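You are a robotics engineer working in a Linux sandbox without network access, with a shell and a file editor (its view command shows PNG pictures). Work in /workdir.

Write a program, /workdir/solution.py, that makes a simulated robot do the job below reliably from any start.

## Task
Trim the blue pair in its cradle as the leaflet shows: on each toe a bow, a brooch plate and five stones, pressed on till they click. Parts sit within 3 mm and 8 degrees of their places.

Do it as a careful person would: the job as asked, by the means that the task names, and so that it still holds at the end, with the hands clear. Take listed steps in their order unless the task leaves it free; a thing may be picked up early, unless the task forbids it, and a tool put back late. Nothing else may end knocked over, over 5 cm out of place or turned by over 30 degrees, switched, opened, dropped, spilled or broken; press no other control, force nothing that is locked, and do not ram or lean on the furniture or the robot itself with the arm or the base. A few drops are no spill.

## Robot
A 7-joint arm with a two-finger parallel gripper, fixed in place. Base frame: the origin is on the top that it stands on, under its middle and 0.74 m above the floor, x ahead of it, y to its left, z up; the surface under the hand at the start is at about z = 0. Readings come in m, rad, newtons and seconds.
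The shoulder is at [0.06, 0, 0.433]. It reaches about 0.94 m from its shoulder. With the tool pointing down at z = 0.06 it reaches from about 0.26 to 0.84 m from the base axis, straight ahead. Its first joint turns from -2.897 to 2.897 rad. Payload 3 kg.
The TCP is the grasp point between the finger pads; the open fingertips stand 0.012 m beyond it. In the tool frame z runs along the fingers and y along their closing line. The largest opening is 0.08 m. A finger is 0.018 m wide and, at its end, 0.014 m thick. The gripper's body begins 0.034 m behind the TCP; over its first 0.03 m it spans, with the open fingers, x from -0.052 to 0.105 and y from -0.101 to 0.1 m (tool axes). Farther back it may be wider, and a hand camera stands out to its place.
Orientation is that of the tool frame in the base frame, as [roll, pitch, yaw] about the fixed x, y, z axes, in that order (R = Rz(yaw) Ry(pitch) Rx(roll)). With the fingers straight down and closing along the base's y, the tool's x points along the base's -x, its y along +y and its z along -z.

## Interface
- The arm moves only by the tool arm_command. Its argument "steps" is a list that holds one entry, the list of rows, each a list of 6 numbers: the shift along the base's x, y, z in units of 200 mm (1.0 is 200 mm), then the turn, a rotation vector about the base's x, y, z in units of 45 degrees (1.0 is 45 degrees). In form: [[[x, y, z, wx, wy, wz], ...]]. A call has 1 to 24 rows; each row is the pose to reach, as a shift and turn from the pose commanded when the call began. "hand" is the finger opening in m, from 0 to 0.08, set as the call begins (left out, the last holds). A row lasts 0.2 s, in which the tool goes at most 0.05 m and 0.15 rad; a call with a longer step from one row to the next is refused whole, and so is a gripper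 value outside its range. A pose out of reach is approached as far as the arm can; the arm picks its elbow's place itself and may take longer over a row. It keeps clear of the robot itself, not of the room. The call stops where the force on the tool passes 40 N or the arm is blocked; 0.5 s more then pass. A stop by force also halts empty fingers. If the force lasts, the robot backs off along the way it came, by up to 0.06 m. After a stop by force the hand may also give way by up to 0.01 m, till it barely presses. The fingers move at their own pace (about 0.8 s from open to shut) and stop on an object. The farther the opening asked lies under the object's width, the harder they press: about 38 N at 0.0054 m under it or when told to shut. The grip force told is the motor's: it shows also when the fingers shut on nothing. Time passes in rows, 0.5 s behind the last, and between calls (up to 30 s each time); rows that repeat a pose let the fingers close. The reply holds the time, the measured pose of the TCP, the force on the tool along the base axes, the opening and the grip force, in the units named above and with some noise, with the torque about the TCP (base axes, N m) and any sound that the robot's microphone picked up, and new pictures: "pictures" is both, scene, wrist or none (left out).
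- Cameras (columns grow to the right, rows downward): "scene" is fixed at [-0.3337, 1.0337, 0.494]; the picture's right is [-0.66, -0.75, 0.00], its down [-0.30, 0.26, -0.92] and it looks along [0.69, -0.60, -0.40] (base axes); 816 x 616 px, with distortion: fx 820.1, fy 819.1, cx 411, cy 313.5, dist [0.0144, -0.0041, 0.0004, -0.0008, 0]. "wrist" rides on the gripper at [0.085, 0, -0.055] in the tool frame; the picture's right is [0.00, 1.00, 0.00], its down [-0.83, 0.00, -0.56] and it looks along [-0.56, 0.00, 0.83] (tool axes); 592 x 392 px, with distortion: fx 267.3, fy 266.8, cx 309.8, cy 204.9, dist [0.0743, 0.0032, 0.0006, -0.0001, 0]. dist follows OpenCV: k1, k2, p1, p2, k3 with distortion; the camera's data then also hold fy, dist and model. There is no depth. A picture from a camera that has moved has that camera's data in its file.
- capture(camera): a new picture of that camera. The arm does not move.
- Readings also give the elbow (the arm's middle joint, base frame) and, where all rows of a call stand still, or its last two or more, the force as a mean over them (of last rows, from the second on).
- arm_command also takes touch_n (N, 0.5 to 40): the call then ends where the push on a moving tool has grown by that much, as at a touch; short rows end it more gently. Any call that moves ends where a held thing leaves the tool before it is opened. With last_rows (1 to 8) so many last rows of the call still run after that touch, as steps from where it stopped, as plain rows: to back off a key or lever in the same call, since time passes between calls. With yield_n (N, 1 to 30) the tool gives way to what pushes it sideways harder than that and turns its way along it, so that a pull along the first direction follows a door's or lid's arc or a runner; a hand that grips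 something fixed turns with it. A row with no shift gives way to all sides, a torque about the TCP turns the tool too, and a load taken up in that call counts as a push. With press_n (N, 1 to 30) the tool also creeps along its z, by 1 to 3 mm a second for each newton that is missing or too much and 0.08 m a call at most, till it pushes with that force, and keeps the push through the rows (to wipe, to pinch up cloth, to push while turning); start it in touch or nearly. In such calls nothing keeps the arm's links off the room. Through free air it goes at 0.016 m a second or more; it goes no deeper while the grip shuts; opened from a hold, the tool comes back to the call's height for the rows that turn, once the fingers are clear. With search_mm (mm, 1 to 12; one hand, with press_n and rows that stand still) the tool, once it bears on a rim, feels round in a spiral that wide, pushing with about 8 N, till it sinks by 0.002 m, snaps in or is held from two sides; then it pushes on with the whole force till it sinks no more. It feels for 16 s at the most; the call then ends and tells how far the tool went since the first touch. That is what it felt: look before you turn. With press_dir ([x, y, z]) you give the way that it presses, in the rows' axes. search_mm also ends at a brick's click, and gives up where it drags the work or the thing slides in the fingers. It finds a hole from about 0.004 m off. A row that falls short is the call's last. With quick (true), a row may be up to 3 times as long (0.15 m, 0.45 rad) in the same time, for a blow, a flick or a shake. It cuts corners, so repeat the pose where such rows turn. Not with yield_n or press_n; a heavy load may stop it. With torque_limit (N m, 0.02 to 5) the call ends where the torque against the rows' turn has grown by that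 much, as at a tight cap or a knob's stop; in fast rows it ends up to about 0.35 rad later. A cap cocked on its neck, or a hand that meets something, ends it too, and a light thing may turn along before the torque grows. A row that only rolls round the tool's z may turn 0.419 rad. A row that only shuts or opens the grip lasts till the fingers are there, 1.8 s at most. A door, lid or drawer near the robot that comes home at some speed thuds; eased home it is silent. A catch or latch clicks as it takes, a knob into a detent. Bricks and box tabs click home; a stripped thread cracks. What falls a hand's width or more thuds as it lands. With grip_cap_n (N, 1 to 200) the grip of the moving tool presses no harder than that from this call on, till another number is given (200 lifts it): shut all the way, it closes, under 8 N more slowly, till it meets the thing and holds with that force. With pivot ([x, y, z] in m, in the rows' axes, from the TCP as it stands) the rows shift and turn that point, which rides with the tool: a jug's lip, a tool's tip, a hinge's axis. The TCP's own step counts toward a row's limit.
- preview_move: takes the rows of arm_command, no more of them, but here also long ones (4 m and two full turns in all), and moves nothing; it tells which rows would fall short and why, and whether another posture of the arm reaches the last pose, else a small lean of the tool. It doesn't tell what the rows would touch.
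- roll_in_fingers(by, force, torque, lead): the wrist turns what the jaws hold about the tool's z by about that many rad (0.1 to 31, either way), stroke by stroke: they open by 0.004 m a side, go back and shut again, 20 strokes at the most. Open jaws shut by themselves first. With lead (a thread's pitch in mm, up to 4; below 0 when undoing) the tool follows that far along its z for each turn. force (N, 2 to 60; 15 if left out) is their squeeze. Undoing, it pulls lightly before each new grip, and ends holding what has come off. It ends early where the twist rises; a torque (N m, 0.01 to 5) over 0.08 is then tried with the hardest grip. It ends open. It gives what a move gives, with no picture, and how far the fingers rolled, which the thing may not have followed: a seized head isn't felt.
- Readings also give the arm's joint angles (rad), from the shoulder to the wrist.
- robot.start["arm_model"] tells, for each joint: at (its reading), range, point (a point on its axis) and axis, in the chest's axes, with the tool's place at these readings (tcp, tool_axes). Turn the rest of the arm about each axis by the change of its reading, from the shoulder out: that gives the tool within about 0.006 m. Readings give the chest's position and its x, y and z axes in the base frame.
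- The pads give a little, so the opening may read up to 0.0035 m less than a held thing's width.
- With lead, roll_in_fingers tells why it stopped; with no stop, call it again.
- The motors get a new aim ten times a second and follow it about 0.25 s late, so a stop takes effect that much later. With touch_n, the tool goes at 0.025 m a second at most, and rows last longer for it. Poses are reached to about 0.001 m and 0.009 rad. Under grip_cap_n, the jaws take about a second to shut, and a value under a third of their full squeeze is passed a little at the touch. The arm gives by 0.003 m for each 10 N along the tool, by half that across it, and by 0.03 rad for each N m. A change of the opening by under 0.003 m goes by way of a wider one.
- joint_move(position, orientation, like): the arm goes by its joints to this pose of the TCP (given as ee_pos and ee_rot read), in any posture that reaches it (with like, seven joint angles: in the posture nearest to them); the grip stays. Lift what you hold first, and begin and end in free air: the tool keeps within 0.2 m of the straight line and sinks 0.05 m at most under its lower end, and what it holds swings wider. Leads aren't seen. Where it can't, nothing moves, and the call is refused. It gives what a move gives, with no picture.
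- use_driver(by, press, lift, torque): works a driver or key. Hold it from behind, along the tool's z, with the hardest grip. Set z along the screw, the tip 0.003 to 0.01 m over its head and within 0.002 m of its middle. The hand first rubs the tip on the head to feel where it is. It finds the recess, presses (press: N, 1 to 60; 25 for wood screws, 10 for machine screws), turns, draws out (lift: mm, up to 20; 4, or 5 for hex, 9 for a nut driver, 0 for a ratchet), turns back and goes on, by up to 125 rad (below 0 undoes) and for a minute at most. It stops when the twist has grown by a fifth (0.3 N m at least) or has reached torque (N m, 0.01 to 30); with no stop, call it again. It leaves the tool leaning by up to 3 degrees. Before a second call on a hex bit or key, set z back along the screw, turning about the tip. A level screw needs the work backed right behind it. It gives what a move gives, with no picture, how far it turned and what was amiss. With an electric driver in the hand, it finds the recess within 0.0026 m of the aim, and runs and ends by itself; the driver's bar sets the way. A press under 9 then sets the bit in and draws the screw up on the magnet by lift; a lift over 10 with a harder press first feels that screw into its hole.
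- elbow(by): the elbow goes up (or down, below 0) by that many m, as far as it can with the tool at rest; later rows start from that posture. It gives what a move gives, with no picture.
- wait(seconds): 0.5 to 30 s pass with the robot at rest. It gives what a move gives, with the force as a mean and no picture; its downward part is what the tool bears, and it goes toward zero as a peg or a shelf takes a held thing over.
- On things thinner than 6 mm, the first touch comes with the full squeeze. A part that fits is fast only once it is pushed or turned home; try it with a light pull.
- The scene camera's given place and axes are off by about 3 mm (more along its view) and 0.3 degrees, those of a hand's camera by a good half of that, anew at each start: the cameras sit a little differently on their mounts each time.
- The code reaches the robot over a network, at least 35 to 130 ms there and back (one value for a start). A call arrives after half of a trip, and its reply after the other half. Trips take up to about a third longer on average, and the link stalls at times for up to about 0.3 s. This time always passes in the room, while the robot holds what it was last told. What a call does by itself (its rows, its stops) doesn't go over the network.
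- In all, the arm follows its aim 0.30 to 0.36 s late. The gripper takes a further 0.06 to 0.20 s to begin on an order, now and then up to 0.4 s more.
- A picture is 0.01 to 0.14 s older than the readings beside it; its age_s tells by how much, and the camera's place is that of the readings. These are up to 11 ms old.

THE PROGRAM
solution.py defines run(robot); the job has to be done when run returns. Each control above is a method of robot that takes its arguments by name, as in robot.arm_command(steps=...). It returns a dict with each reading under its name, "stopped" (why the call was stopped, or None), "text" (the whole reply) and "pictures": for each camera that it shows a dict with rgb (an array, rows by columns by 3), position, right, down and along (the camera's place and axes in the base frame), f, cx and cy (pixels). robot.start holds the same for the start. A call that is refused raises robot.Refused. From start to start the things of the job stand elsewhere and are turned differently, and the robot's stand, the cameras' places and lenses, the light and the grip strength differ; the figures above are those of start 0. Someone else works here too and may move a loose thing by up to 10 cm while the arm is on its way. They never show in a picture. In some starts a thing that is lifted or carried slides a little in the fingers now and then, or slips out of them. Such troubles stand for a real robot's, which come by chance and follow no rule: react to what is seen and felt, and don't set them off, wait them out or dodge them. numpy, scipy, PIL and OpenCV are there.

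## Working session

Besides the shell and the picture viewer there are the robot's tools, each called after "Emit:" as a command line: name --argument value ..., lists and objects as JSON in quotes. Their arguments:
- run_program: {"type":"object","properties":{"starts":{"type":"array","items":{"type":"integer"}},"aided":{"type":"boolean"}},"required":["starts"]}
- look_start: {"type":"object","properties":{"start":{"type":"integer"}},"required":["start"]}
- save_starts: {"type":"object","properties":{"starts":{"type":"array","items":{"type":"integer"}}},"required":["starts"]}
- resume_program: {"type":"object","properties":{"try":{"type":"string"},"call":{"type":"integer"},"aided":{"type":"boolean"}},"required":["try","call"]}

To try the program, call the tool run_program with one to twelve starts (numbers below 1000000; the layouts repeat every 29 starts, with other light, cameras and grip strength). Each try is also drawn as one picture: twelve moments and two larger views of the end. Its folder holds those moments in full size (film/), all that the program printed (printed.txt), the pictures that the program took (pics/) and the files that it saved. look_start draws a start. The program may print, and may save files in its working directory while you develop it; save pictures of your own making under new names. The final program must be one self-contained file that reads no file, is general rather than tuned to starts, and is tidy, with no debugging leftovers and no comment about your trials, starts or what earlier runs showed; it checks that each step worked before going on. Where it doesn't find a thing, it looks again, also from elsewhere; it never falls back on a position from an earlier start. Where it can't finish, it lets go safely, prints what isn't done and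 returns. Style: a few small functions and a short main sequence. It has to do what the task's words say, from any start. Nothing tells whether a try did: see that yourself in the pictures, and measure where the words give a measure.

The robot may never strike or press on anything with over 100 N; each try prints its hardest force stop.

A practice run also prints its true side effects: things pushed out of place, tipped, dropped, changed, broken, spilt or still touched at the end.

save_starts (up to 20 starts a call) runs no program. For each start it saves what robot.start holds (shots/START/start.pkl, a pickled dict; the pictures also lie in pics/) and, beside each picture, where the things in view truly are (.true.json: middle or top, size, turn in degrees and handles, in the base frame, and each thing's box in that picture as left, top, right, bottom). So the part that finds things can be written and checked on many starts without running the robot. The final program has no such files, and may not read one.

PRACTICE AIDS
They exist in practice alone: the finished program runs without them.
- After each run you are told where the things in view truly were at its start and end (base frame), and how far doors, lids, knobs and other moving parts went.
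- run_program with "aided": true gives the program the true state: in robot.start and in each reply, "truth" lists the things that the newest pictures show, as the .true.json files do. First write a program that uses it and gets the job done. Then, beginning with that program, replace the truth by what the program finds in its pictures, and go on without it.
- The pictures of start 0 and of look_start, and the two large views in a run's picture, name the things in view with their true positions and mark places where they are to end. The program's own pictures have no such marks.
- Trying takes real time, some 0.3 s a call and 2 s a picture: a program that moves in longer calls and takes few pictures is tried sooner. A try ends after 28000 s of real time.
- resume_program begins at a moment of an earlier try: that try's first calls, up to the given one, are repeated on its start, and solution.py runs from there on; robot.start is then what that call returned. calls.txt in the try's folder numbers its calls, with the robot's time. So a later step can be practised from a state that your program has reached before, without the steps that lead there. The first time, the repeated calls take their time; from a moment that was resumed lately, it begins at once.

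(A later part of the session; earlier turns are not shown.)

```bash
cd /workdir && cat src/a_geometry.py src/b_vision.py
```

```text
"""Trim the blue pair in its cradle: shoes, bows, brooch plates, pink stones, centre stones.

Lengths are in mm and angles in degrees. A pose is a 4 x 4 matrix. The hand's frame has z up
along the fingers, y along their closing line, and the wrist camera on its -x side.
"""
from contextlib import contextmanager, suppress
from dataclasses import dataclass
from functools import cache, lru_cache
from heapq import heappop, heappush, nlargest
from itertools import islice, product
from operator import itemgetter

import cv2
import numpy as np
from scipy import ndimage
from scipy.spatial.transform import Rotation

inv = np.linalg.inv
norm = np.linalg.norm


class Setback(Exception):
    """A step did not work out."""


class NoRoom(Setback):
    """The hand has no free way to do something."""


# ---------------------------------------------------------------- poses and solids

def pose(x=0.0, y=0.0, z=0.0, yaw=0.0, pitch=0.0, roll=0.0):
    turn = Rotation.from_euler('ZYX', [yaw, pitch, roll], degrees=True)
    return frame(turn.as_matrix(), (x, y, z))


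def frame(axes, origin):
    place = np.eye(4)
    place[:3, :3], place[:3, 3] = axes, origin
    return place


def apply(place, points):
    return np.asarray(points) @ place[:3, :3].T + place[:3, 3]


def raised(place, height):
    return frame(place[:3, :3], place[:3, 3] + (0, 0, height))


def angles(place):
    """Yaw, pitch and roll."""
    return Rotation.from_matrix(place[:3, :3]).as_euler('ZYX', degrees=True)


def heading(place):
    return np.degrees(np.arctan2(-place[0, 1], place[1, 1]))


def tilt(place):
    return np.degrees(np.arccos(np.clip(place[2, 2], -1, 1)))


def turn_between(start, end):
    return Rotation.from_matrix(end[:3, :3] @ start[:3, :3].T).as_rotvec(degrees=True)


def apart(one, other):
    """Distance as seen from above."""
    return norm(one[:2, 3] - other[:2, 3])


def blend(start, end, share):
    turn = Rotation.from_rotvec(share * turn_between(start, end), degrees=True).as_matrix()
    return frame(turn @ start[:3, :3], start[:3, 3] + share * (end[:3, 3] - start[:3, 3]))


def wrapped(angle, low=-180.0):
    return (angle - low) % 360 + low


def box(x, y, z, rounding=0.0):
    """A box by its three ranges; rounding widens it all round in plan."""
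    ranges = np.array([x, y, z], float)
    return np.r_[ranges.mean(1), np.ptp(ranges, axis=1) / 2, rounding]


def pillar(x, y, radius, z):
    return box((x, x), (y, y), z, radius)


def gaps(boxes, points):
    """How far each point keeps from each box, in plan and in height; negative inside."""
    gap = np.abs(points[..., None, :] - boxes[:, :3]) - boxes[:, 3:6]
    plan = gap[..., :2]
    plan = norm(np.maximum(plan, 0), axis=-1) + np.minimum(plan.max(-1), 0) - boxes[:, 6]
    return plan, gap[..., 2]


def corners_of(block):
    """Points round the lower and upper rim of a box."""
    turns = np.radians(np.arange(15, 360, 30))
    outward = np.c_[np.cos(turns), np.sin(turns), 0 * turns]
    rim = np.sign(outward) * block[3:6] + outward * block[6]
    return block[:3] + np.vstack([rim + (0, 0, side * block[5]) for side in (-1, 1)])


def skin(boxes, spacing):
    """Points that cover the faces of boxes."""
    points = []
    for block in boxes:
        half = block[3:6] + (block[6], block[6], 0)
        ticks = [np.linspace(-1, 1, int(np.ceil(2 * size / spacing)) + 1) for size in half]
        grid = np.array(list(product(*ticks)))
        grid = grid[np.abs(grid).max(1) == 1]
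        if block[6]:
            grid[:, :2] /= np.maximum(norm(grid[:, :2], axis=1, keepdims=True), 1)
        points.append(block[:3] + grid * half)
    return np.vstack(points)


# ---------------------------------------------------------------- seeing outlines

# Weights on red, green and blue that set a colour off against what lies around it.
GOLD, YELLOW, PINK, GREEN = (0, 6, -9), (3, 1.5, -6.5), (3, -7.5, 4.5), (-3.3, 3.3, 0)
BLUE, WOOD, WHITE, DARK = (-3, 0, 3), (3, 0, -3), (0, 2.5, 2.5), (-1.2, -1.2, -1.2)


def outline(corners, colour, spacing, side=(0, 0), closed=True):
    """Points along the rim of a coloured face that lies to the left of the corners' run.

    A row holds the point, the outward normal, the colour, and how far outward and upward
    the side face runs that shares this colour.
    """
    corners = np.array(corners, float)
    ends = np.roll(corners, -1, 0) if closed else corners[1:]
    rows = []
    for start, end in zip(corners, ends):
        along = end - start
        count = max(1, round(norm(along) / spacing))
        normal = np.array([along[1], -along[0], 0]) / norm(along[:2])
        rows += [np.r_[start + along * (i + 0.5) / count, normal, colour, side]
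                 for i in range(count)]
    return np.array(rows)


def rectangle(x, y, z, length, width):
    return [(x + a * length / 2, y + b * width / 2, z)
            for a, b in ((1, -1), (1, 1), (-1, 1), (-1, -1))]


def arc(x, y, z, radius, start=0, end=345, count=24):
    return [(x + radius * np.cos(a), y + radius * np.sin(a), z)
            for a in np.radians(np.linspace(start, end, count))]


def moved(shape, place):
    return np.c_[apply(place, shape[:, :3]), shape[:, 3:6] @ place[:3, :3].T, shape[:, 6:]]


def contrast(inside, outside, colour):
    """About 1 or more where the inside has that colour and the outside has not."""
    return ((inside - outside) * colour).sum(-1) / ((inside + outside).sum(-1) / 3 + 20)


class View:
    """A picture with the pose of its camera (x right, y down, z along)."""

    def __init__(self, picture, eye=None):
        self.eye = self.given_eye(picture) if eye is None else eye
        self.rgb = cv2.GaussianBlur(picture['rgb'].astype(np.float32), (0, 0), 0.6)
        self.focal = np.array([picture['f'], picture.get('fy', picture['f'])])
        self.centre = np.array([picture['cx'], picture['cy']])
        self.lens = picture.get('dist', np.zeros(5))

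    @staticmethod
    def given_eye(picture):
        axes = np.array([picture['right'], picture['down'], picture['along']]).T
        return frame(Rotation.from_matrix(axes).as_matrix(), 1000 * np.array(picture['position']))

    def project(self, points):
        seen = apply(inv(self.eye), points)
        x, y = np.moveaxis(seen[..., :2] / np.maximum(seen[..., 2:], 1), -1, 0)
        k1, k2, p1, p2, k3 = self.lens
        r2 = np.minimum(x * x + y * y, 3)
        gain = 1 + r2 * (k1 + r2 * (k2 + r2 * k3)) + 2 * (p1 * y + p2 * x)
        return np.stack([x * gain + p2 * r2, y * gain + p1 * r2], -1) * self.focal + self.centre

    def colours(self, pixels):
        """The colours at an array of pixel places; nan outside the picture."""
        return cv2.remap(self.rgb, pixels.astype(np.float32), None, cv2.INTER_LINEAR,
                         borderValue=(np.nan,) * 3)

    def hide(self, points):
        """Blank what a convex body covers."""
        corners = np.clip(self.project(points), -5000, 5000).astype(np.int32)
        mask = cv2.fillConvexPoly(np.zeros(self.rgb.shape[:2], np.uint8), cv2.convexHull(corners), 1)
        self.rgb[mask > 0] = np.nan


def plan_grid(about, reach, step):
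    """Points of a level grid that reaches so far along a pose's x and y."""
    ticks = [step * np.arange(-(size // step), size // step + 1) for size in reach]
    return apply(about, np.stack(np.meshgrid(*ticks, 0, indexing='ij'), -1)[:, :, 0])


def peaks(score, spacing, least):
    """The cells of a score's local maxima, best first."""
    cells = np.argwhere((score == ndimage.maximum_filter(score, spacing)) & (score > least))
    return sorted(map(tuple, cells), key=lambda cell: -score[cell])


def scan(view, shape, about, reach, step, yaws, least, close=False):
    """Level poses within reach of a pose where the picture shows a shape, as (score, pose)."""
    shape = shape[::1 + len(shape) // 90]
    rim = int(norm(shape[:, :2], axis=1).max() / step) + 3
    grid = plan_grid(about, np.add(reach, (rim + 0.01) * step), step)
    rows, columns = np.subtract(grid.shape[:2], 2 * rim)

    @cache
    def layer(level, colour):
        rgb = view.colours(view.project(grid + (0, 0, level * step)))
        rgb = (rgb[:-1, :-1] + rgb[1:, :-1] + rgb[:-1, 1:] + rgb[1:, 1:]) / 4
        return np.stack([rgb @ np.float32(colour), rgb.mean(-1) + 10])

    @lru_cache(150)
    def edges(level, colour, across):
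        inside = layer(level, colour)
        outside = np.roll(inside, across, (1, 2))
        return np.nan_to_num(np.clip((inside[0] - outside[0]) / (inside[1] + outside[1]), -1, 1))

    best, best_yaw = np.full((rows, columns), -1.0), np.zeros((rows, columns))
    for yaw in yaws:
        turned = moved(shape, pose(yaw=yaw))
        if close:
            turned[:, :3] = silhouette(turned, apply(inv(about), view.eye[:3, 3]))
        layers = [(round(row[2] / step), tuple(row[6:9])) for row in turned.tolist()]
        inner, outer = (np.floor(turned[:, :2] / step + side * turned[:, 3:5]).astype(int) + rim
                        for side in (-1.4, 1.4))
        score = np.zeros((rows, columns), np.float32)
        for key, (i, j), across in zip(layers, inner.tolist(), (inner - outer).tolist()):
            score += edges(*key, tuple(across))[i:i + rows, j:j + columns]
        best_yaw[score > best] = yaw
        best = np.maximum(best, score)
    best /= len(shape)
    return [(best[i, j], pose(*grid[i + rim, j + rim], heading(about) + best_yaw[i, j]))
            for i, j in peaks(best, rim, least)]


def spots(view, colour, about, reach, least):
    """Where the picture shows a speck of a colour on a level, as (score, pose)."""
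    grid = plan_grid(about, reach, 2.0)
    rgb = cv2.GaussianBlur(view.colours(view.project(grid)), (5, 5), 1.0)
    ring = np.round(arc(0, 0, 0, 7, 0, 330, 12))[:, :2].astype(int)
    rises = [contrast(rgb, np.roll(rgb, shift, (0, 1)), np.float32(colour)) for shift in ring]
    score = np.sort(np.nan_to_num(rises), 0)[2]
    return [(score[cell], pose(*grid[cell])) for cell in peaks(score, 9, least)]


def silhouette(shape, eye):
    """The rim's points, or those across the side face where these stand farther out."""
    sight = eye - shape[:, :3]
    ahead = (sight * shape[:, 3:6]).sum(1)
    farther = shape[:, 9] * sight[:, 2] > shape[:, 10] * ahead
    side = shape[:, 9:10] * shape[:, 3:6] + shape[:, 10:] * (0, 0, 1)
    return shape[:, :3] + farther[:, None] * side


def find_edges(view, shape, place, reach):
    """Pair a placed shape's silhouette with the edges that the picture shows within reach of it.

    Gives the points that have an edge, the edges' pixels and normals, and the count in view.
    """
    eye = apply(inv(place), view.eye[:3, 3])
    points = silhouette(shape, eye)
    pixels = view.project(apply(place, points))
    along = view.project(apply(place, points + np.cross(shape[:, 3:6], (0, 0, 0.1)))) - pixels
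    normals = along[:, ::-1] * (1, -1) / norm(along, axis=1, keepdims=True)
    span = np.clip(reach * view.focal[0] / norm(eye), 2, 16)
    offsets = np.arange(-np.ceil(span) - 1.5, np.ceil(span) + 1.6, 0.5)
    profile = view.colours(pixels[:, None] + offsets[:, None] * normals[:, None])
    strength = contrast(profile[:, :-4], profile[:, 4:], shape[:, None, 6:9])
    in_view = np.isfinite(strength).all(1)
    rise = ((profile[:, :-4] - profile[:, 4:]) * shape[:, None, 6:9]).sum(-1)
    offsets, rows = offsets[2:-2], np.arange(len(shape))
    crest = (rise[:, 1:-1] >= rise[:, :-2]) & (rise[:, 1:-1] > rise[:, 2:])
    merit = crest * strength[:, 1:-1] * (1 - 0.5 * (offsets[1:-1] / span) ** 2)
    peak = 1 + np.nan_to_num(merit).argmax(1)
    keep = in_view & crest[rows, peak - 1] & (strength[rows, peak] > 0.22)
    before, at, after = (rise[rows, peak + k][keep] for k in (-1, 0, 1))
    shift = offsets[peak[keep]] + 0.25 * (before - after) / (before - 2 * at + after)
    return points[keep], pixels[keep] + shift[:, None] * normals[keep], normals[keep], in_view.sum()


def settle(misfit, step):
    """One robust Gauss-Newton update of parameters that are expected near 0, within about 1."""
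    miss = misfit(step)
    slope = np.array([(misfit(step + nudge) - miss) / 1e-3 for nudge in 1e-3 * np.eye(len(step))])
    change = np.zeros(len(step))
    for scale in (8, 4, 2, 1, 0.7, 0.7):
        weighted = slope / (1 + ((miss + change @ slope) / scale) ** 2)
        change = np.linalg.solve(weighted @ slope.T + np.eye(len(step)), -weighted @ miss - step)
    return step + change


def fit(shape, place, views, slack, reach=3.0, mount_slack=()):
    """Lay a shape on the edges that the views show; gives its pose and the share that matches.

    slack is how far each of pose()'s arguments may be off. With mount_slack the cameras'
    common mounting error is fitted too, and the views are corrected by it.
    """
    slack = np.r_[slack, np.zeros(6 - len(slack)), mount_slack]
    eyes = [view.eye for view in views]

    def misfit(step):
        change = step * slack
        trial, mount = place @ pose(*change[:6]), pose(*change[6:])
        misses = []
        for view, eye, (points, pixels, normals, _) in zip(views, eyes, edges):
            view.eye = eye @ mount
            misses.append(((view.project(apply(trial, points)) - pixels) * normals).sum(1))
        return np.concatenate(misses)

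    step, fitted = np.zeros(len(slack)), place
    for share in (1, 0.6, 0.3, 0.3):
        edges = [find_edges(view, shape, fitted, share * reach) for view in views]
        step = settle(misfit, step)
        fitted, misses = place @ pose(*(step * slack)[:6]), misfit(step)
    in_view = max(sum(found[3] for found in edges), len(shape) * len(views) / 3)
    return fitted, (np.abs(misses) < 1.2).sum() / in_view
```

```bash
cd /workdir && cat src/c_things.py src/d_arm.py
```

```text
# ---------------------------------------------------------------- the things of the job

@dataclass(eq=False)
class Kind:
    """What a sort of thing looks like and takes up, in a frame at the middle of its underside."""
    name: str
    shape: np.ndarray
    solid: list
    symmetry: int = 360     # the turn after which it looks the same
    step: float = 2.0       # grid on which it is looked for

    def __post_init__(self):
        self.solid = np.array(self.solid)
        self.corners = np.array([corners_of(block) for block in self.solid])
        self.radius = norm(self.shape[:, :2], axis=1).max()
        self.height = self.corners[..., 2].max()

    @property
    def yaws(self):
        return np.arange(0, self.symmetry, min(15, 1.5 * np.degrees(self.step / self.radius)))

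    @property
    def turns(self):
        return [pose(yaw=yaw) for yaw in range(0, 360, self.symmetry)]


@dataclass(eq=False)
class Part(Kind):
    holds: tuple = ()       # (cost, pose of the fingertips, width between them, greatest lean)
    travel: float = 0.0     # way from meeting its post, pin or socket until it is seated
    push: float = 10.0      # force that seats it, N
    fallen: tuple = ()      # (shape, yaws, pose) of the other ways in which it comes to rest


def shoe_kind(name, outward, sticker):
    """The frame lies under the post, with x towards the heel."""
    throat = [(45.3, -33.2, 24.2), (33.4, -31.9, 28.6), (22.3, -24.4, 36.7), (13.4, -11.7, 42.8),
              (10.6, -0.4, 43.8), (13.4, 10.3, 42.4), (20.8, 21.5, 37.7), (30.2, 29.5, 30.2),
              (41.2, 33.7, 23.7), (50.4, 34, 20.7)]
    throat = [(x, outward * y, z) for x, y, z in throat[::outward]]
    label = [(x, y, z + 0.3 * (x - 141.9)) for x, y, z in arc(141.9, outward * 0.9, 62.5, 11)]
    shape = np.vstack([outline(rectangle(0, 0, 44.5, 15.5, 21.5), GOLD, 2.4, side=(0, -5)),
                       outline(label, sticker, 3), outline(throat, BLUE, 4, closed=False)])
    profile = ((-67, -52, 12, 18), (-52, -38, 18, 24), (-38, -25, 23, 29), (-25, -9, 32, 39),
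               (-9, 16, 37, 44.5), (16, 85, 38, 40), (85, 112, 28, 56), (112, 140, 30, 78),
               (140, 165, 29, 98), (165, 183, 23, 110))
    solid = [box((start, end), (-side, side), (0, top)) for start, end, side, top in profile]
    holds = [(cost, pose(x, outward * y, z, -0.8 * outward), width, 0) for cost, x, y, z, width
             in ((0, 86, 3.3, 20, 50), (4, 88, 3.3, 26, 50), (15, 142, 1, 68, 57))]
    return Part(name, shape, solid + [box((-3, 3), (-3, 3), (0, 59.5))], step=3.0, holds=holds,
                travel=18.0)


def bow_kind():
    quarter = [(7.9, 0), (7.9, 8.5), (7.3, 8.6), (14.1, 30.9), (14.2, 33.4), (13, 36), (9.4, 37)]
    half = quarter + [(-x, y) for x, y in quarter[:0:-1]]
    rim = [(side * x, side * y, 6) for side in (1, -1) for x, y in half]
    solid = [box((-7.5, 7.5), (-9, 9), (0, 6)), box((-11, 11), (-22, 22), (0, 6))]
    solid += [box((-14, 14), sorted((side * 22, side * 37)), (0, 6)) for side in (1, -1)]
    holds = [(0, pose(z=1.2, yaw=90), 15, 22), (12, pose(z=1.2), 74, 15)]
    holds += [(30, pose(0, y, 1.2, 90), 28, 22) for y in (32, -32)]
    return Part('bow', outline(rim, WHITE, 2, side=(0, -4.6)), solid, symmetry=180, holds=holds,
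                travel=14.5)


def plate_kind():
    lobe = outline(arc(12.1, 12.1, 3, 7.6, -90, 180, 18), GOLD, 2, side=(0, -3.3), closed=False)
    flank = outline([(11.8, -4.5, 3), (11.8, 4.5, 3)], GOLD, 2, side=(0, -3.3), closed=False)
    shape = np.vstack([moved(np.vstack([lobe, flank]), pose(yaw=yaw)) for yaw in range(0, 360, 90)])
    solid = [pillar(x, y, radius, (0, top)) for x, y in PINS for radius, top in ((7.5, 3), (2, 8))]
    solid.append(box((-12, 12), (-12, 12), (0, 3)))
    holds = [(0, pose(z=-2.5), 37, 0), (8, pose(z=0.6), 37, 0), (6, pose(z=-3, yaw=45), 49, 32)]
    return Part('brooch plate', shape, solid, symmetry=90, step=1.5, holds=holds, travel=8.5)


def lying_shape(colour, girth, cup, gem):
    """A stone on its side, with the gem towards x and the frame under the middle of the cup."""
    def rim(x, radius, way):
        return [(x, way * y, z) for z, y, _ in arc(girth, 0, 0, radius, -74, 74, 6)]

    base, mouth = rim(-cup / 2, girth, -1), rim(cup / 2, girth, 1)
    girdle, table = rim(cup / 2, gem, -1), rim(cup / 2 + 0.53 * gem, 0.55 * gem, 1)
    runs = (([mouth[-1], *base, mouth[0]], GOLD), ([girdle[-1], *table, girdle[0]], colour),
            (mouth, GOLD), (girdle, colour))
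    edges = [outline(run, tint, girth / 5, closed=False) for run, tint in runs]
    for edge in edges[:2]:
        edge[:, 10] = 2 * (girth - edge[:, 2])
    return np.vstack(edges)


def upturned_shape(girth, cup, bore, rest):
    """A stone that rests on its gem and shows its bore."""
    rim = arc(0, 0, 0, girth, -83, 83, 12) + arc(0, 0, cup, girth, 97, 263, 12)
    return np.vstack([outline(apply(rest, run)[::-1], colour, girth / 4)
                      for run, colour in ((rim, GOLD), (arc(0, 0, 0, bore, 0, 330, 12), DARK))])


def stone_kind(name, colour, girth, cup, height, gem, bore, travel, holds):
    """A gem in a gold cup of some radius and height, with a bore underneath."""
    girdle = outline(arc(0, 0, cup, gem, 0, 350, 36), colour, gem, side=(-0.15 * gem, 0.38 * gem))
    on_head = np.vstack([outline(arc(0, 0, height, girth), GOLD, girth, side=(0, -cup)),
                         outline(arc(0, 0, height, bore), DARK, bore)])
    on_facet = pose(-0.37 * cup, 0, 0.73 * girth + 0.68 * cup, pitch=133)
    yaws = range(0, 360, 15)
    fallen = [(lying_shape(colour, girth, cup, gem), yaws, pose(-cup / 2, 0, girth, pitch=90)),
              (upturned_shape(girth, cup, bore, on_facet), yaws, on_facet),
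              (on_head, [0], pose(z=height, pitch=180))]
    return Part(name, girdle, [pillar(0, 0, girth, (0, height))], symmetry=15, step=gem / 4,
                holds=[(0, tips, 2 * girth, 45) for tips in holds], travel=travel, push=20.0,
                fallen=fallen)


def cradle_kind():
    """x points from the toes to the heels, y to the right shoe's side."""
    faces = [outline(arc(*spot, 11), colour, 6) for spot, colour in zip(STICKERS, (GREEN, YELLOW))]
    faces.append(outline(rectangle(0, 0, 18, 260, 230), WOOD, 12, side=(0, -18)))
    solid = [box((-130, 130), (-115, 115), (0, 18))]
    for y in (57.5, -57.5):
        faces.append(outline(rectangle(97, y, 26, 38, 38), DARK, 6, side=(0, -8)))
        solid.append(box((78, 116), (y - 19, y + 19), (0, 26)))
    solid += [pillar(-87.3, y, 5, (0, 36)) for y in (-85, -26.7, 26.7, 85)]
    return Kind('cradle', np.vstack(faces), solid, step=4.0)


def mat_kind():
    """x points away from the robot. Long edges that run on past the corners count against it."""
    faces = [outline(rectangle(0, 0, MAT_TOP, 380, 972), BLUE, 15)]
    for side, (start, end) in product((1, -1), ((500, 650), (-650, -500))):
        run = [(side * 190, side * start, MAT_TOP), (side * 190, side * end, MAT_TOP)]
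        faces.append(outline(run, WOOD, 15, closed=False))
    return Kind('mat', np.vstack(faces), [box((-190, 190), (-486, 486), (-50, MAT_TOP))],
                symmetry=180, step=8.0)


def leaflet_kind():
    """The frame lies at the middle of its foot; it leans back along x, towards a wall."""
    rim = [(60, 210, 104), (0, 210, 0), (0, -210, 0), (60, -210, 104)]
    sides = [outline(rim[k:k + 2], (-3, 0, 4), 5, closed=False) for k in (0, 2)]
    solid = [box((x, 220), (-213, 213), (0, 1.73 * x + 9)) for x in range(0, 155, 5)]
    return Kind('leaflet', np.vstack(sides + [outline(rim[1:3], WHITE, 15, closed=False)]),
                solid + [box((200, 400), (-2000, 2000), (0, 2000))], step=4.0)


PINS = ((12, 12), (-12, 12), (-12, -12), (12, -12))
SHOE_SLOTS = [pose(-58, 56.8 * side, 18, -0.4 * side) for side in (-1, 1)]
STICKERS = ((-113, -92, 18), (-113, 92, 18))
MAT_TOP = 9.0
RACK = Kind('rack', outline(rectangle(0, 0, 3, 270, 55), WOOD, 6, side=(0, -3)),
            [box((-137, 137), (-28, 28), (0, 3)), box((-137, 137), (-11.5, 11.5), (0, 12))],
            symmetry=180, step=3.0)
MAT, LEAFLET, CRADLE = mat_kind(), leaflet_kind(), cradle_kind()
LEFT_SHOE, RIGHT_SHOE = shoe_kind('left shoe', -1, GREEN), shoe_kind('right shoe', 1, YELLOW)
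BOW, PLATE = bow_kind(), plate_kind()
PINK_STONE = stone_kind('pink stone', PINK, girth=6.5, cup=7.9, height=11, gem=5.75, bore=2.4,
                        travel=4.5, holds=[pose(3, 0, 2), pose(-3, 0, 2)])
GREEN_STONE = stone_kind('centre stone', GREEN, girth=9, cup=14, height=19, gem=7.7, bore=4.2,
                         travel=7.0, holds=[pose(z=11.7)])
SHOES, FLATS, STONES = (LEFT_SHOE, RIGHT_SHOE), (BOW, PLATE), (PINK_STONE, GREEN_STONE)


@dataclass(eq=False)
class Thing:
    """A thing that lies loose, or rides on a parent: the cradle, another part or the arm."""
    kind: Kind
    local: np.ndarray
    parent: object = None
    score: float = 1.0      # how clearly it was seen

    @property
    def place(self):
        return self.local if self.parent is None else self.parent.place @ self.local

    @property
    def middle(self):
        return apply(self.place, self.kind.solid[:, :3].mean(0))

    def seen_at(self, place):
        self.local = place if self.parent is None else inv(self.parent.place) @ place

    def hand_to(self, parent):
        place, self.parent = self.place, parent
        self.seen_at(place)


# ---------------------------------------------------------------- the arm

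SHOULDER = np.array([60.0, 0.0, 433.0])
STRETCH = (217.0, 716.0)    # least and greatest distance from the shoulder to the wrist
UPPER_ARM, FOREARM = 326.6, 392.8
LEAST_BEND = -27.0          # of the hand against the forearm
TWIST = (-142.0, 232.0)     # range of the hand's yaw against the arm's direction
EASY_TWIST = (-95.0, 185.0)
TIP = 12.3                  # the fingertips stand this far beyond the hand's origin
GIVE = np.array([0.15, 0.15, 0.3])  # mm per N
FINGER = np.vstack([skin([box((-9, 9), (0, 14), (-TIP, 8))], 4.5),
                    skin([box((-11, 11), (4, 28), (14, 34))], 10)])
BODY = np.vstack([skin([box((-23, 23), (-102, 102), (33, 110)), box((23, 53), (-26, 26), (43, 85)),
                        box((-103, -70), (-26, 26), (45, 90)),
                        box((-115, -100), (-26, 26), (63, 90))], 16),
                  skin([pillar(0, 0, 52, (110, 160)), pillar(0, 0, 100, (160, 260))], 35)])


def fingers(opening):
    finger = FINGER + (0, opening / 2, 0)
    return finger, finger * (1, -1, 1)


def wrist_point(hand):
    """Where the wrist's axes cross, measured from the shoulder."""
    up = hand[:3, 2]
    flange = hand[:3, 3] + 207 * up - SHOULDER
    outward = flange * (1, 1, 0)
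    outward -= up * (outward @ up)
    return flange - 88 * outward / norm(outward)


def overreach(hand):
    """1 where a pose is too far for the arm, -1 where it is too near, else 0."""
    wrist = wrist_point(hand)
    stretch = norm(wrist)
    if not STRETCH[0] <= stretch <= STRETCH[1]:
        return np.sign(stretch - STRETCH[0])
    corner = np.arccos((stretch ** 2 + FOREARM ** 2 - UPPER_ARM ** 2) / (2 * stretch * FOREARM))
    forearm = np.degrees(np.arccos(wrist[2] / stretch) + corner) + 12.1
    lean = np.degrees(np.arcsin(hand[:2, 2] @ wrist[:2] / norm(wrist[:2])))
    return -1 if 180 + lean - forearm < LEAST_BEND else 0


def polar(hand):
    """Azimuth, radius, height, twist, pitch and roll."""
    x, y, _ = hand[:3, 3] - SHOULDER
    azimuth, (yaw, pitch, roll) = np.degrees(np.arctan2(y, x)), angles(hand)
    return np.array([azimuth, np.hypot(x, y), hand[2, 3], yaw - azimuth, pitch, roll])


def from_polar(azimuth, radius, z, twist, pitch, roll):
    """That pose, drawn in or pushed out as far as the arm's reach asks."""
    outward = np.array([np.cos(np.radians(azimuth)), np.sin(np.radians(azimuth)), 0])
    hand = pose(*(SHOULDER + radius * outward)[:2], z, azimuth + twist, pitch, roll)
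    for _ in range(100):
        excess = overreach(hand)
        if not excess:
            break
        hand[:3, 3] -= 2 * excess * outward
    return hand


def spaced(corners, stride):
    """Polar poses that lead from corner to corner, round the robot, at most a stride apart."""
    line = [corners[0]]
    for start, end in zip(corners, corners[1:]):
        change = end - start
        way = np.hypot(np.radians(change[0]) * max(start[1], end[1]), norm(change[1:3]))
        count = int(max(way, 5 * norm([change[0] + change[3], *change[4:]])) / stride) + 1
        line += [start + change * (k + 1) / count for k in range(count)]
    return np.array(line)


def straight(start, end, stride=36.0):
    count = int(max(norm(end[:3, 3] - start[:3, 3]) / stride, norm(turn_between(start, end)) / 8.3))
    return [blend(start, end, (k + 1) / (count + 1)) for k in range(count + 1)]


class Arm:
    """The robot's controls in terms of absolute hand poses."""

    def __init__(self, robot):
        self.robot = robot
        self.clicks = 0                             # stones heard to snap on, less those that popped
        self.load, self.load_bias = None, pose()    # the held part, and how it seemed misplaced
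        self.note(robot.start)
        self.start = self.aim = self.place
        self.mount = inv(self.place) @ View.given_eye(robot.start['pictures']['wrist'])

    def note(self, reply):
        tool = Rotation.from_euler('xyz', reply['ee_rot']).as_matrix()
        self.place = frame(tool * (-1, 1, -1), 1000 * np.array(reply['ee_pos']))
        self.width = 1000 * reply['grip_width']
        self.wrist = -np.degrees(reply['joint angles'][6])
        self.contorted = abs(reply['joint angles'][2]) > 1.2 or abs(reply['joint angles'][4]) > 2
        self.force = np.array(reply['wrist_force'], float)
        heard = ' '.join(line for line in reply['text'].splitlines() if line.startswith('heard'))
        self.clicks += heard.count('snap') + heard.count('click') - heard.count('pop')
        self.reply = reply

    def load_parts(self):
        """Points on each box of what the fingers hold, in the hand's frame."""
        load = self.load
        boxes = load.kind.solid if load else ()
        return [apply(load.local, skin([block], 4 + load.kind.radius / 8)) for block in boxes]

    def view(self, blanked=True):
        """The wrist's latest picture, by default without the fingers and what they hold."""
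        view = View(self.reply['pictures']['wrist'], self.place @ self.mount)
        for points in (*fingers(self.width), *self.load_parts()) if blanked else ():
            view.hide(apply(self.place, points))
        return view

    def polar(self, hand):
        """Polar pose with the twist by which the wrist gets there."""
        values = polar(hand)
        nearest = wrapped(values[3], self.wrist - 180)
        values[3] = nearest if TWIST[0] < nearest < TWIST[1] else wrapped(nearest, -135)
        return values

    def effort(self, hand):
        """How unwelcome a pose is, for the wrist's way and strain and for nearness to the base."""
        _, radius, _, twist, _, _ = self.polar(hand)
        strain = abs(twist - np.clip(twist, *EASY_TWIST))
        return abs(twist - self.wrist) / 120 + strain / 8 + max(0, 320 - radius) / 30

    def rows(self, path):
        rows, last = [], np.zeros(3)
        for hand in path:
            turn = turn_between(self.aim, hand)
            last = min(turn, turn * (1 - 360 / max(norm(turn), 1e-6)), key=lambda t: norm(t - last))
            rows.append([*(hand[:3, 3] - self.aim[:3, 3]) / 200, *last / 45])
        return [np.array(rows).tolist()]

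    def can_follow(self, path):
        path = path[::-1][::1 + len(path) // 24][::-1]
        return 'fall short' not in self.robot.preview_move(steps=self.rows(path))['text']

    def follow(self, path, opening=None, picture=False, **options):
        """Go through the poses; False where something ended the motion early."""
        if opening is not None:
            options['hand'] = opening / 1000
        path = [row for start, end in zip([self.aim, *path], path) for row in straight(start, end, 49)]
        chunks = -(-len(path) // 24)
        for k in range(chunks):
            part = path[k * len(path) // chunks:(k + 1) * len(path) // chunks]
            pictures = 'wrist' if picture and k == chunks - 1 else 'none'
            self.note(self.robot.arm_command(steps=self.rows(part), pictures=pictures, **options))
            ended = bool(self.reply['stopped']) or 'out of reach' in self.reply['text']
            self.aim = self.place if ended or 'press_n' in options else part[-1]
            if ended:
                return False
        return True

    def travel(self, path, opening=None, picture=False):
        """Follow a path through free air and come to rest."""
        if not self.follow(path + [path[-1]] * 2, opening, picture):
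            raise Setback(f"the arm was stopped: {self.reply['stopped'] or 'out of reach'}")
        self.mind_load()
        strayed = norm(self.place[:3, 3] - self.aim[:3, 3]) > 2.5
        self.aim = blend(self.aim, self.place, 1 if strayed else 0.25)

    @property
    def lost_load(self):
        return self.load is not None and self.width < 4

    def mind_load(self):
        if self.lost_load:
            raise Setback(f'the {self.load.kind.name} has slipped out')

    def home_in(self, goal, weights=(1, 1, 0), tries=2):
        """Correct what is left between the hand and a pose that it has gone to."""
        for _ in range(tries):
            if norm((self.place - goal)[:3, 3] * weights) > 0.8:
                self.aim = blend(self.aim, self.place, 0.5)
                self.travel(straight(self.aim, goal))

    def ease(self, keep=0.0):
        """Give way until the hand presses on nothing, but for a downward push to keep."""
        self.follow([self.aim] * 2)
        excess = self.force - (0, 0, np.clip(self.force[2], 0, keep))
        if norm(excess) > 3:
            self.follow([pose(*GIVE * excess) @ self.aim] * 3)
        self.aim = self.place

    def feel_to(self, goal, force, stride=2.0):
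        """Go slowly towards a pose; False if the hand met that force first."""
        arrived = self.follow(straight(self.aim, goal, stride), touch_n=force)
        self.mind_load()
        return arrived

    def press(self, force, **search):
        """Push down until the hand sinks no more."""
        for _ in range(4):
            height, clicks = self.place[2, 3], self.clicks
            self.follow([self.aim] * 6, press_n=force, press_dir=[0, 0, -1], **search)
            self.mind_load()
            if search or self.clicks > clicks or height - self.place[2, 3] < 1.5:
                break

    def rise(self, height, picture=False):
        self.travel(straight(self.aim, raised(self.aim, height), 10), picture=picture)

    def grip(self, opening, picture=False):
        self.follow([self.aim] * 2, opening, picture)

    def open_up(self):
        opening = min(80, self.width + 10)
        if not self.follow([self.aim] * 2, opening):
            self.follow([raised(self.aim, 1)] * 2, opening)

    def reset_posture(self, hand):
        """Go to a pose in free air so that elbow and forearm end in the arm's plane."""
        azimuth, _, _, twist, _, _ = np.radians(self.polar(hand))
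        tool = Rotation.from_matrix(hand[:3, :3] * (-1, 1, -1)).as_euler('xyz')
        with suppress(self.robot.Refused):
            if abs(self.reply['joint angles'][4]) > 0.4:
                self.note(self.robot.elbow(by=0.4))
            self.note(self.robot.joint_move(position=(hand[:3, 3] / 1000).tolist(),
                                            orientation=tool.tolist(),
                                            like=[azimuth, 0, 0, 2.5, 0, 0.6, -twist]))
        self.aim = self.place
```

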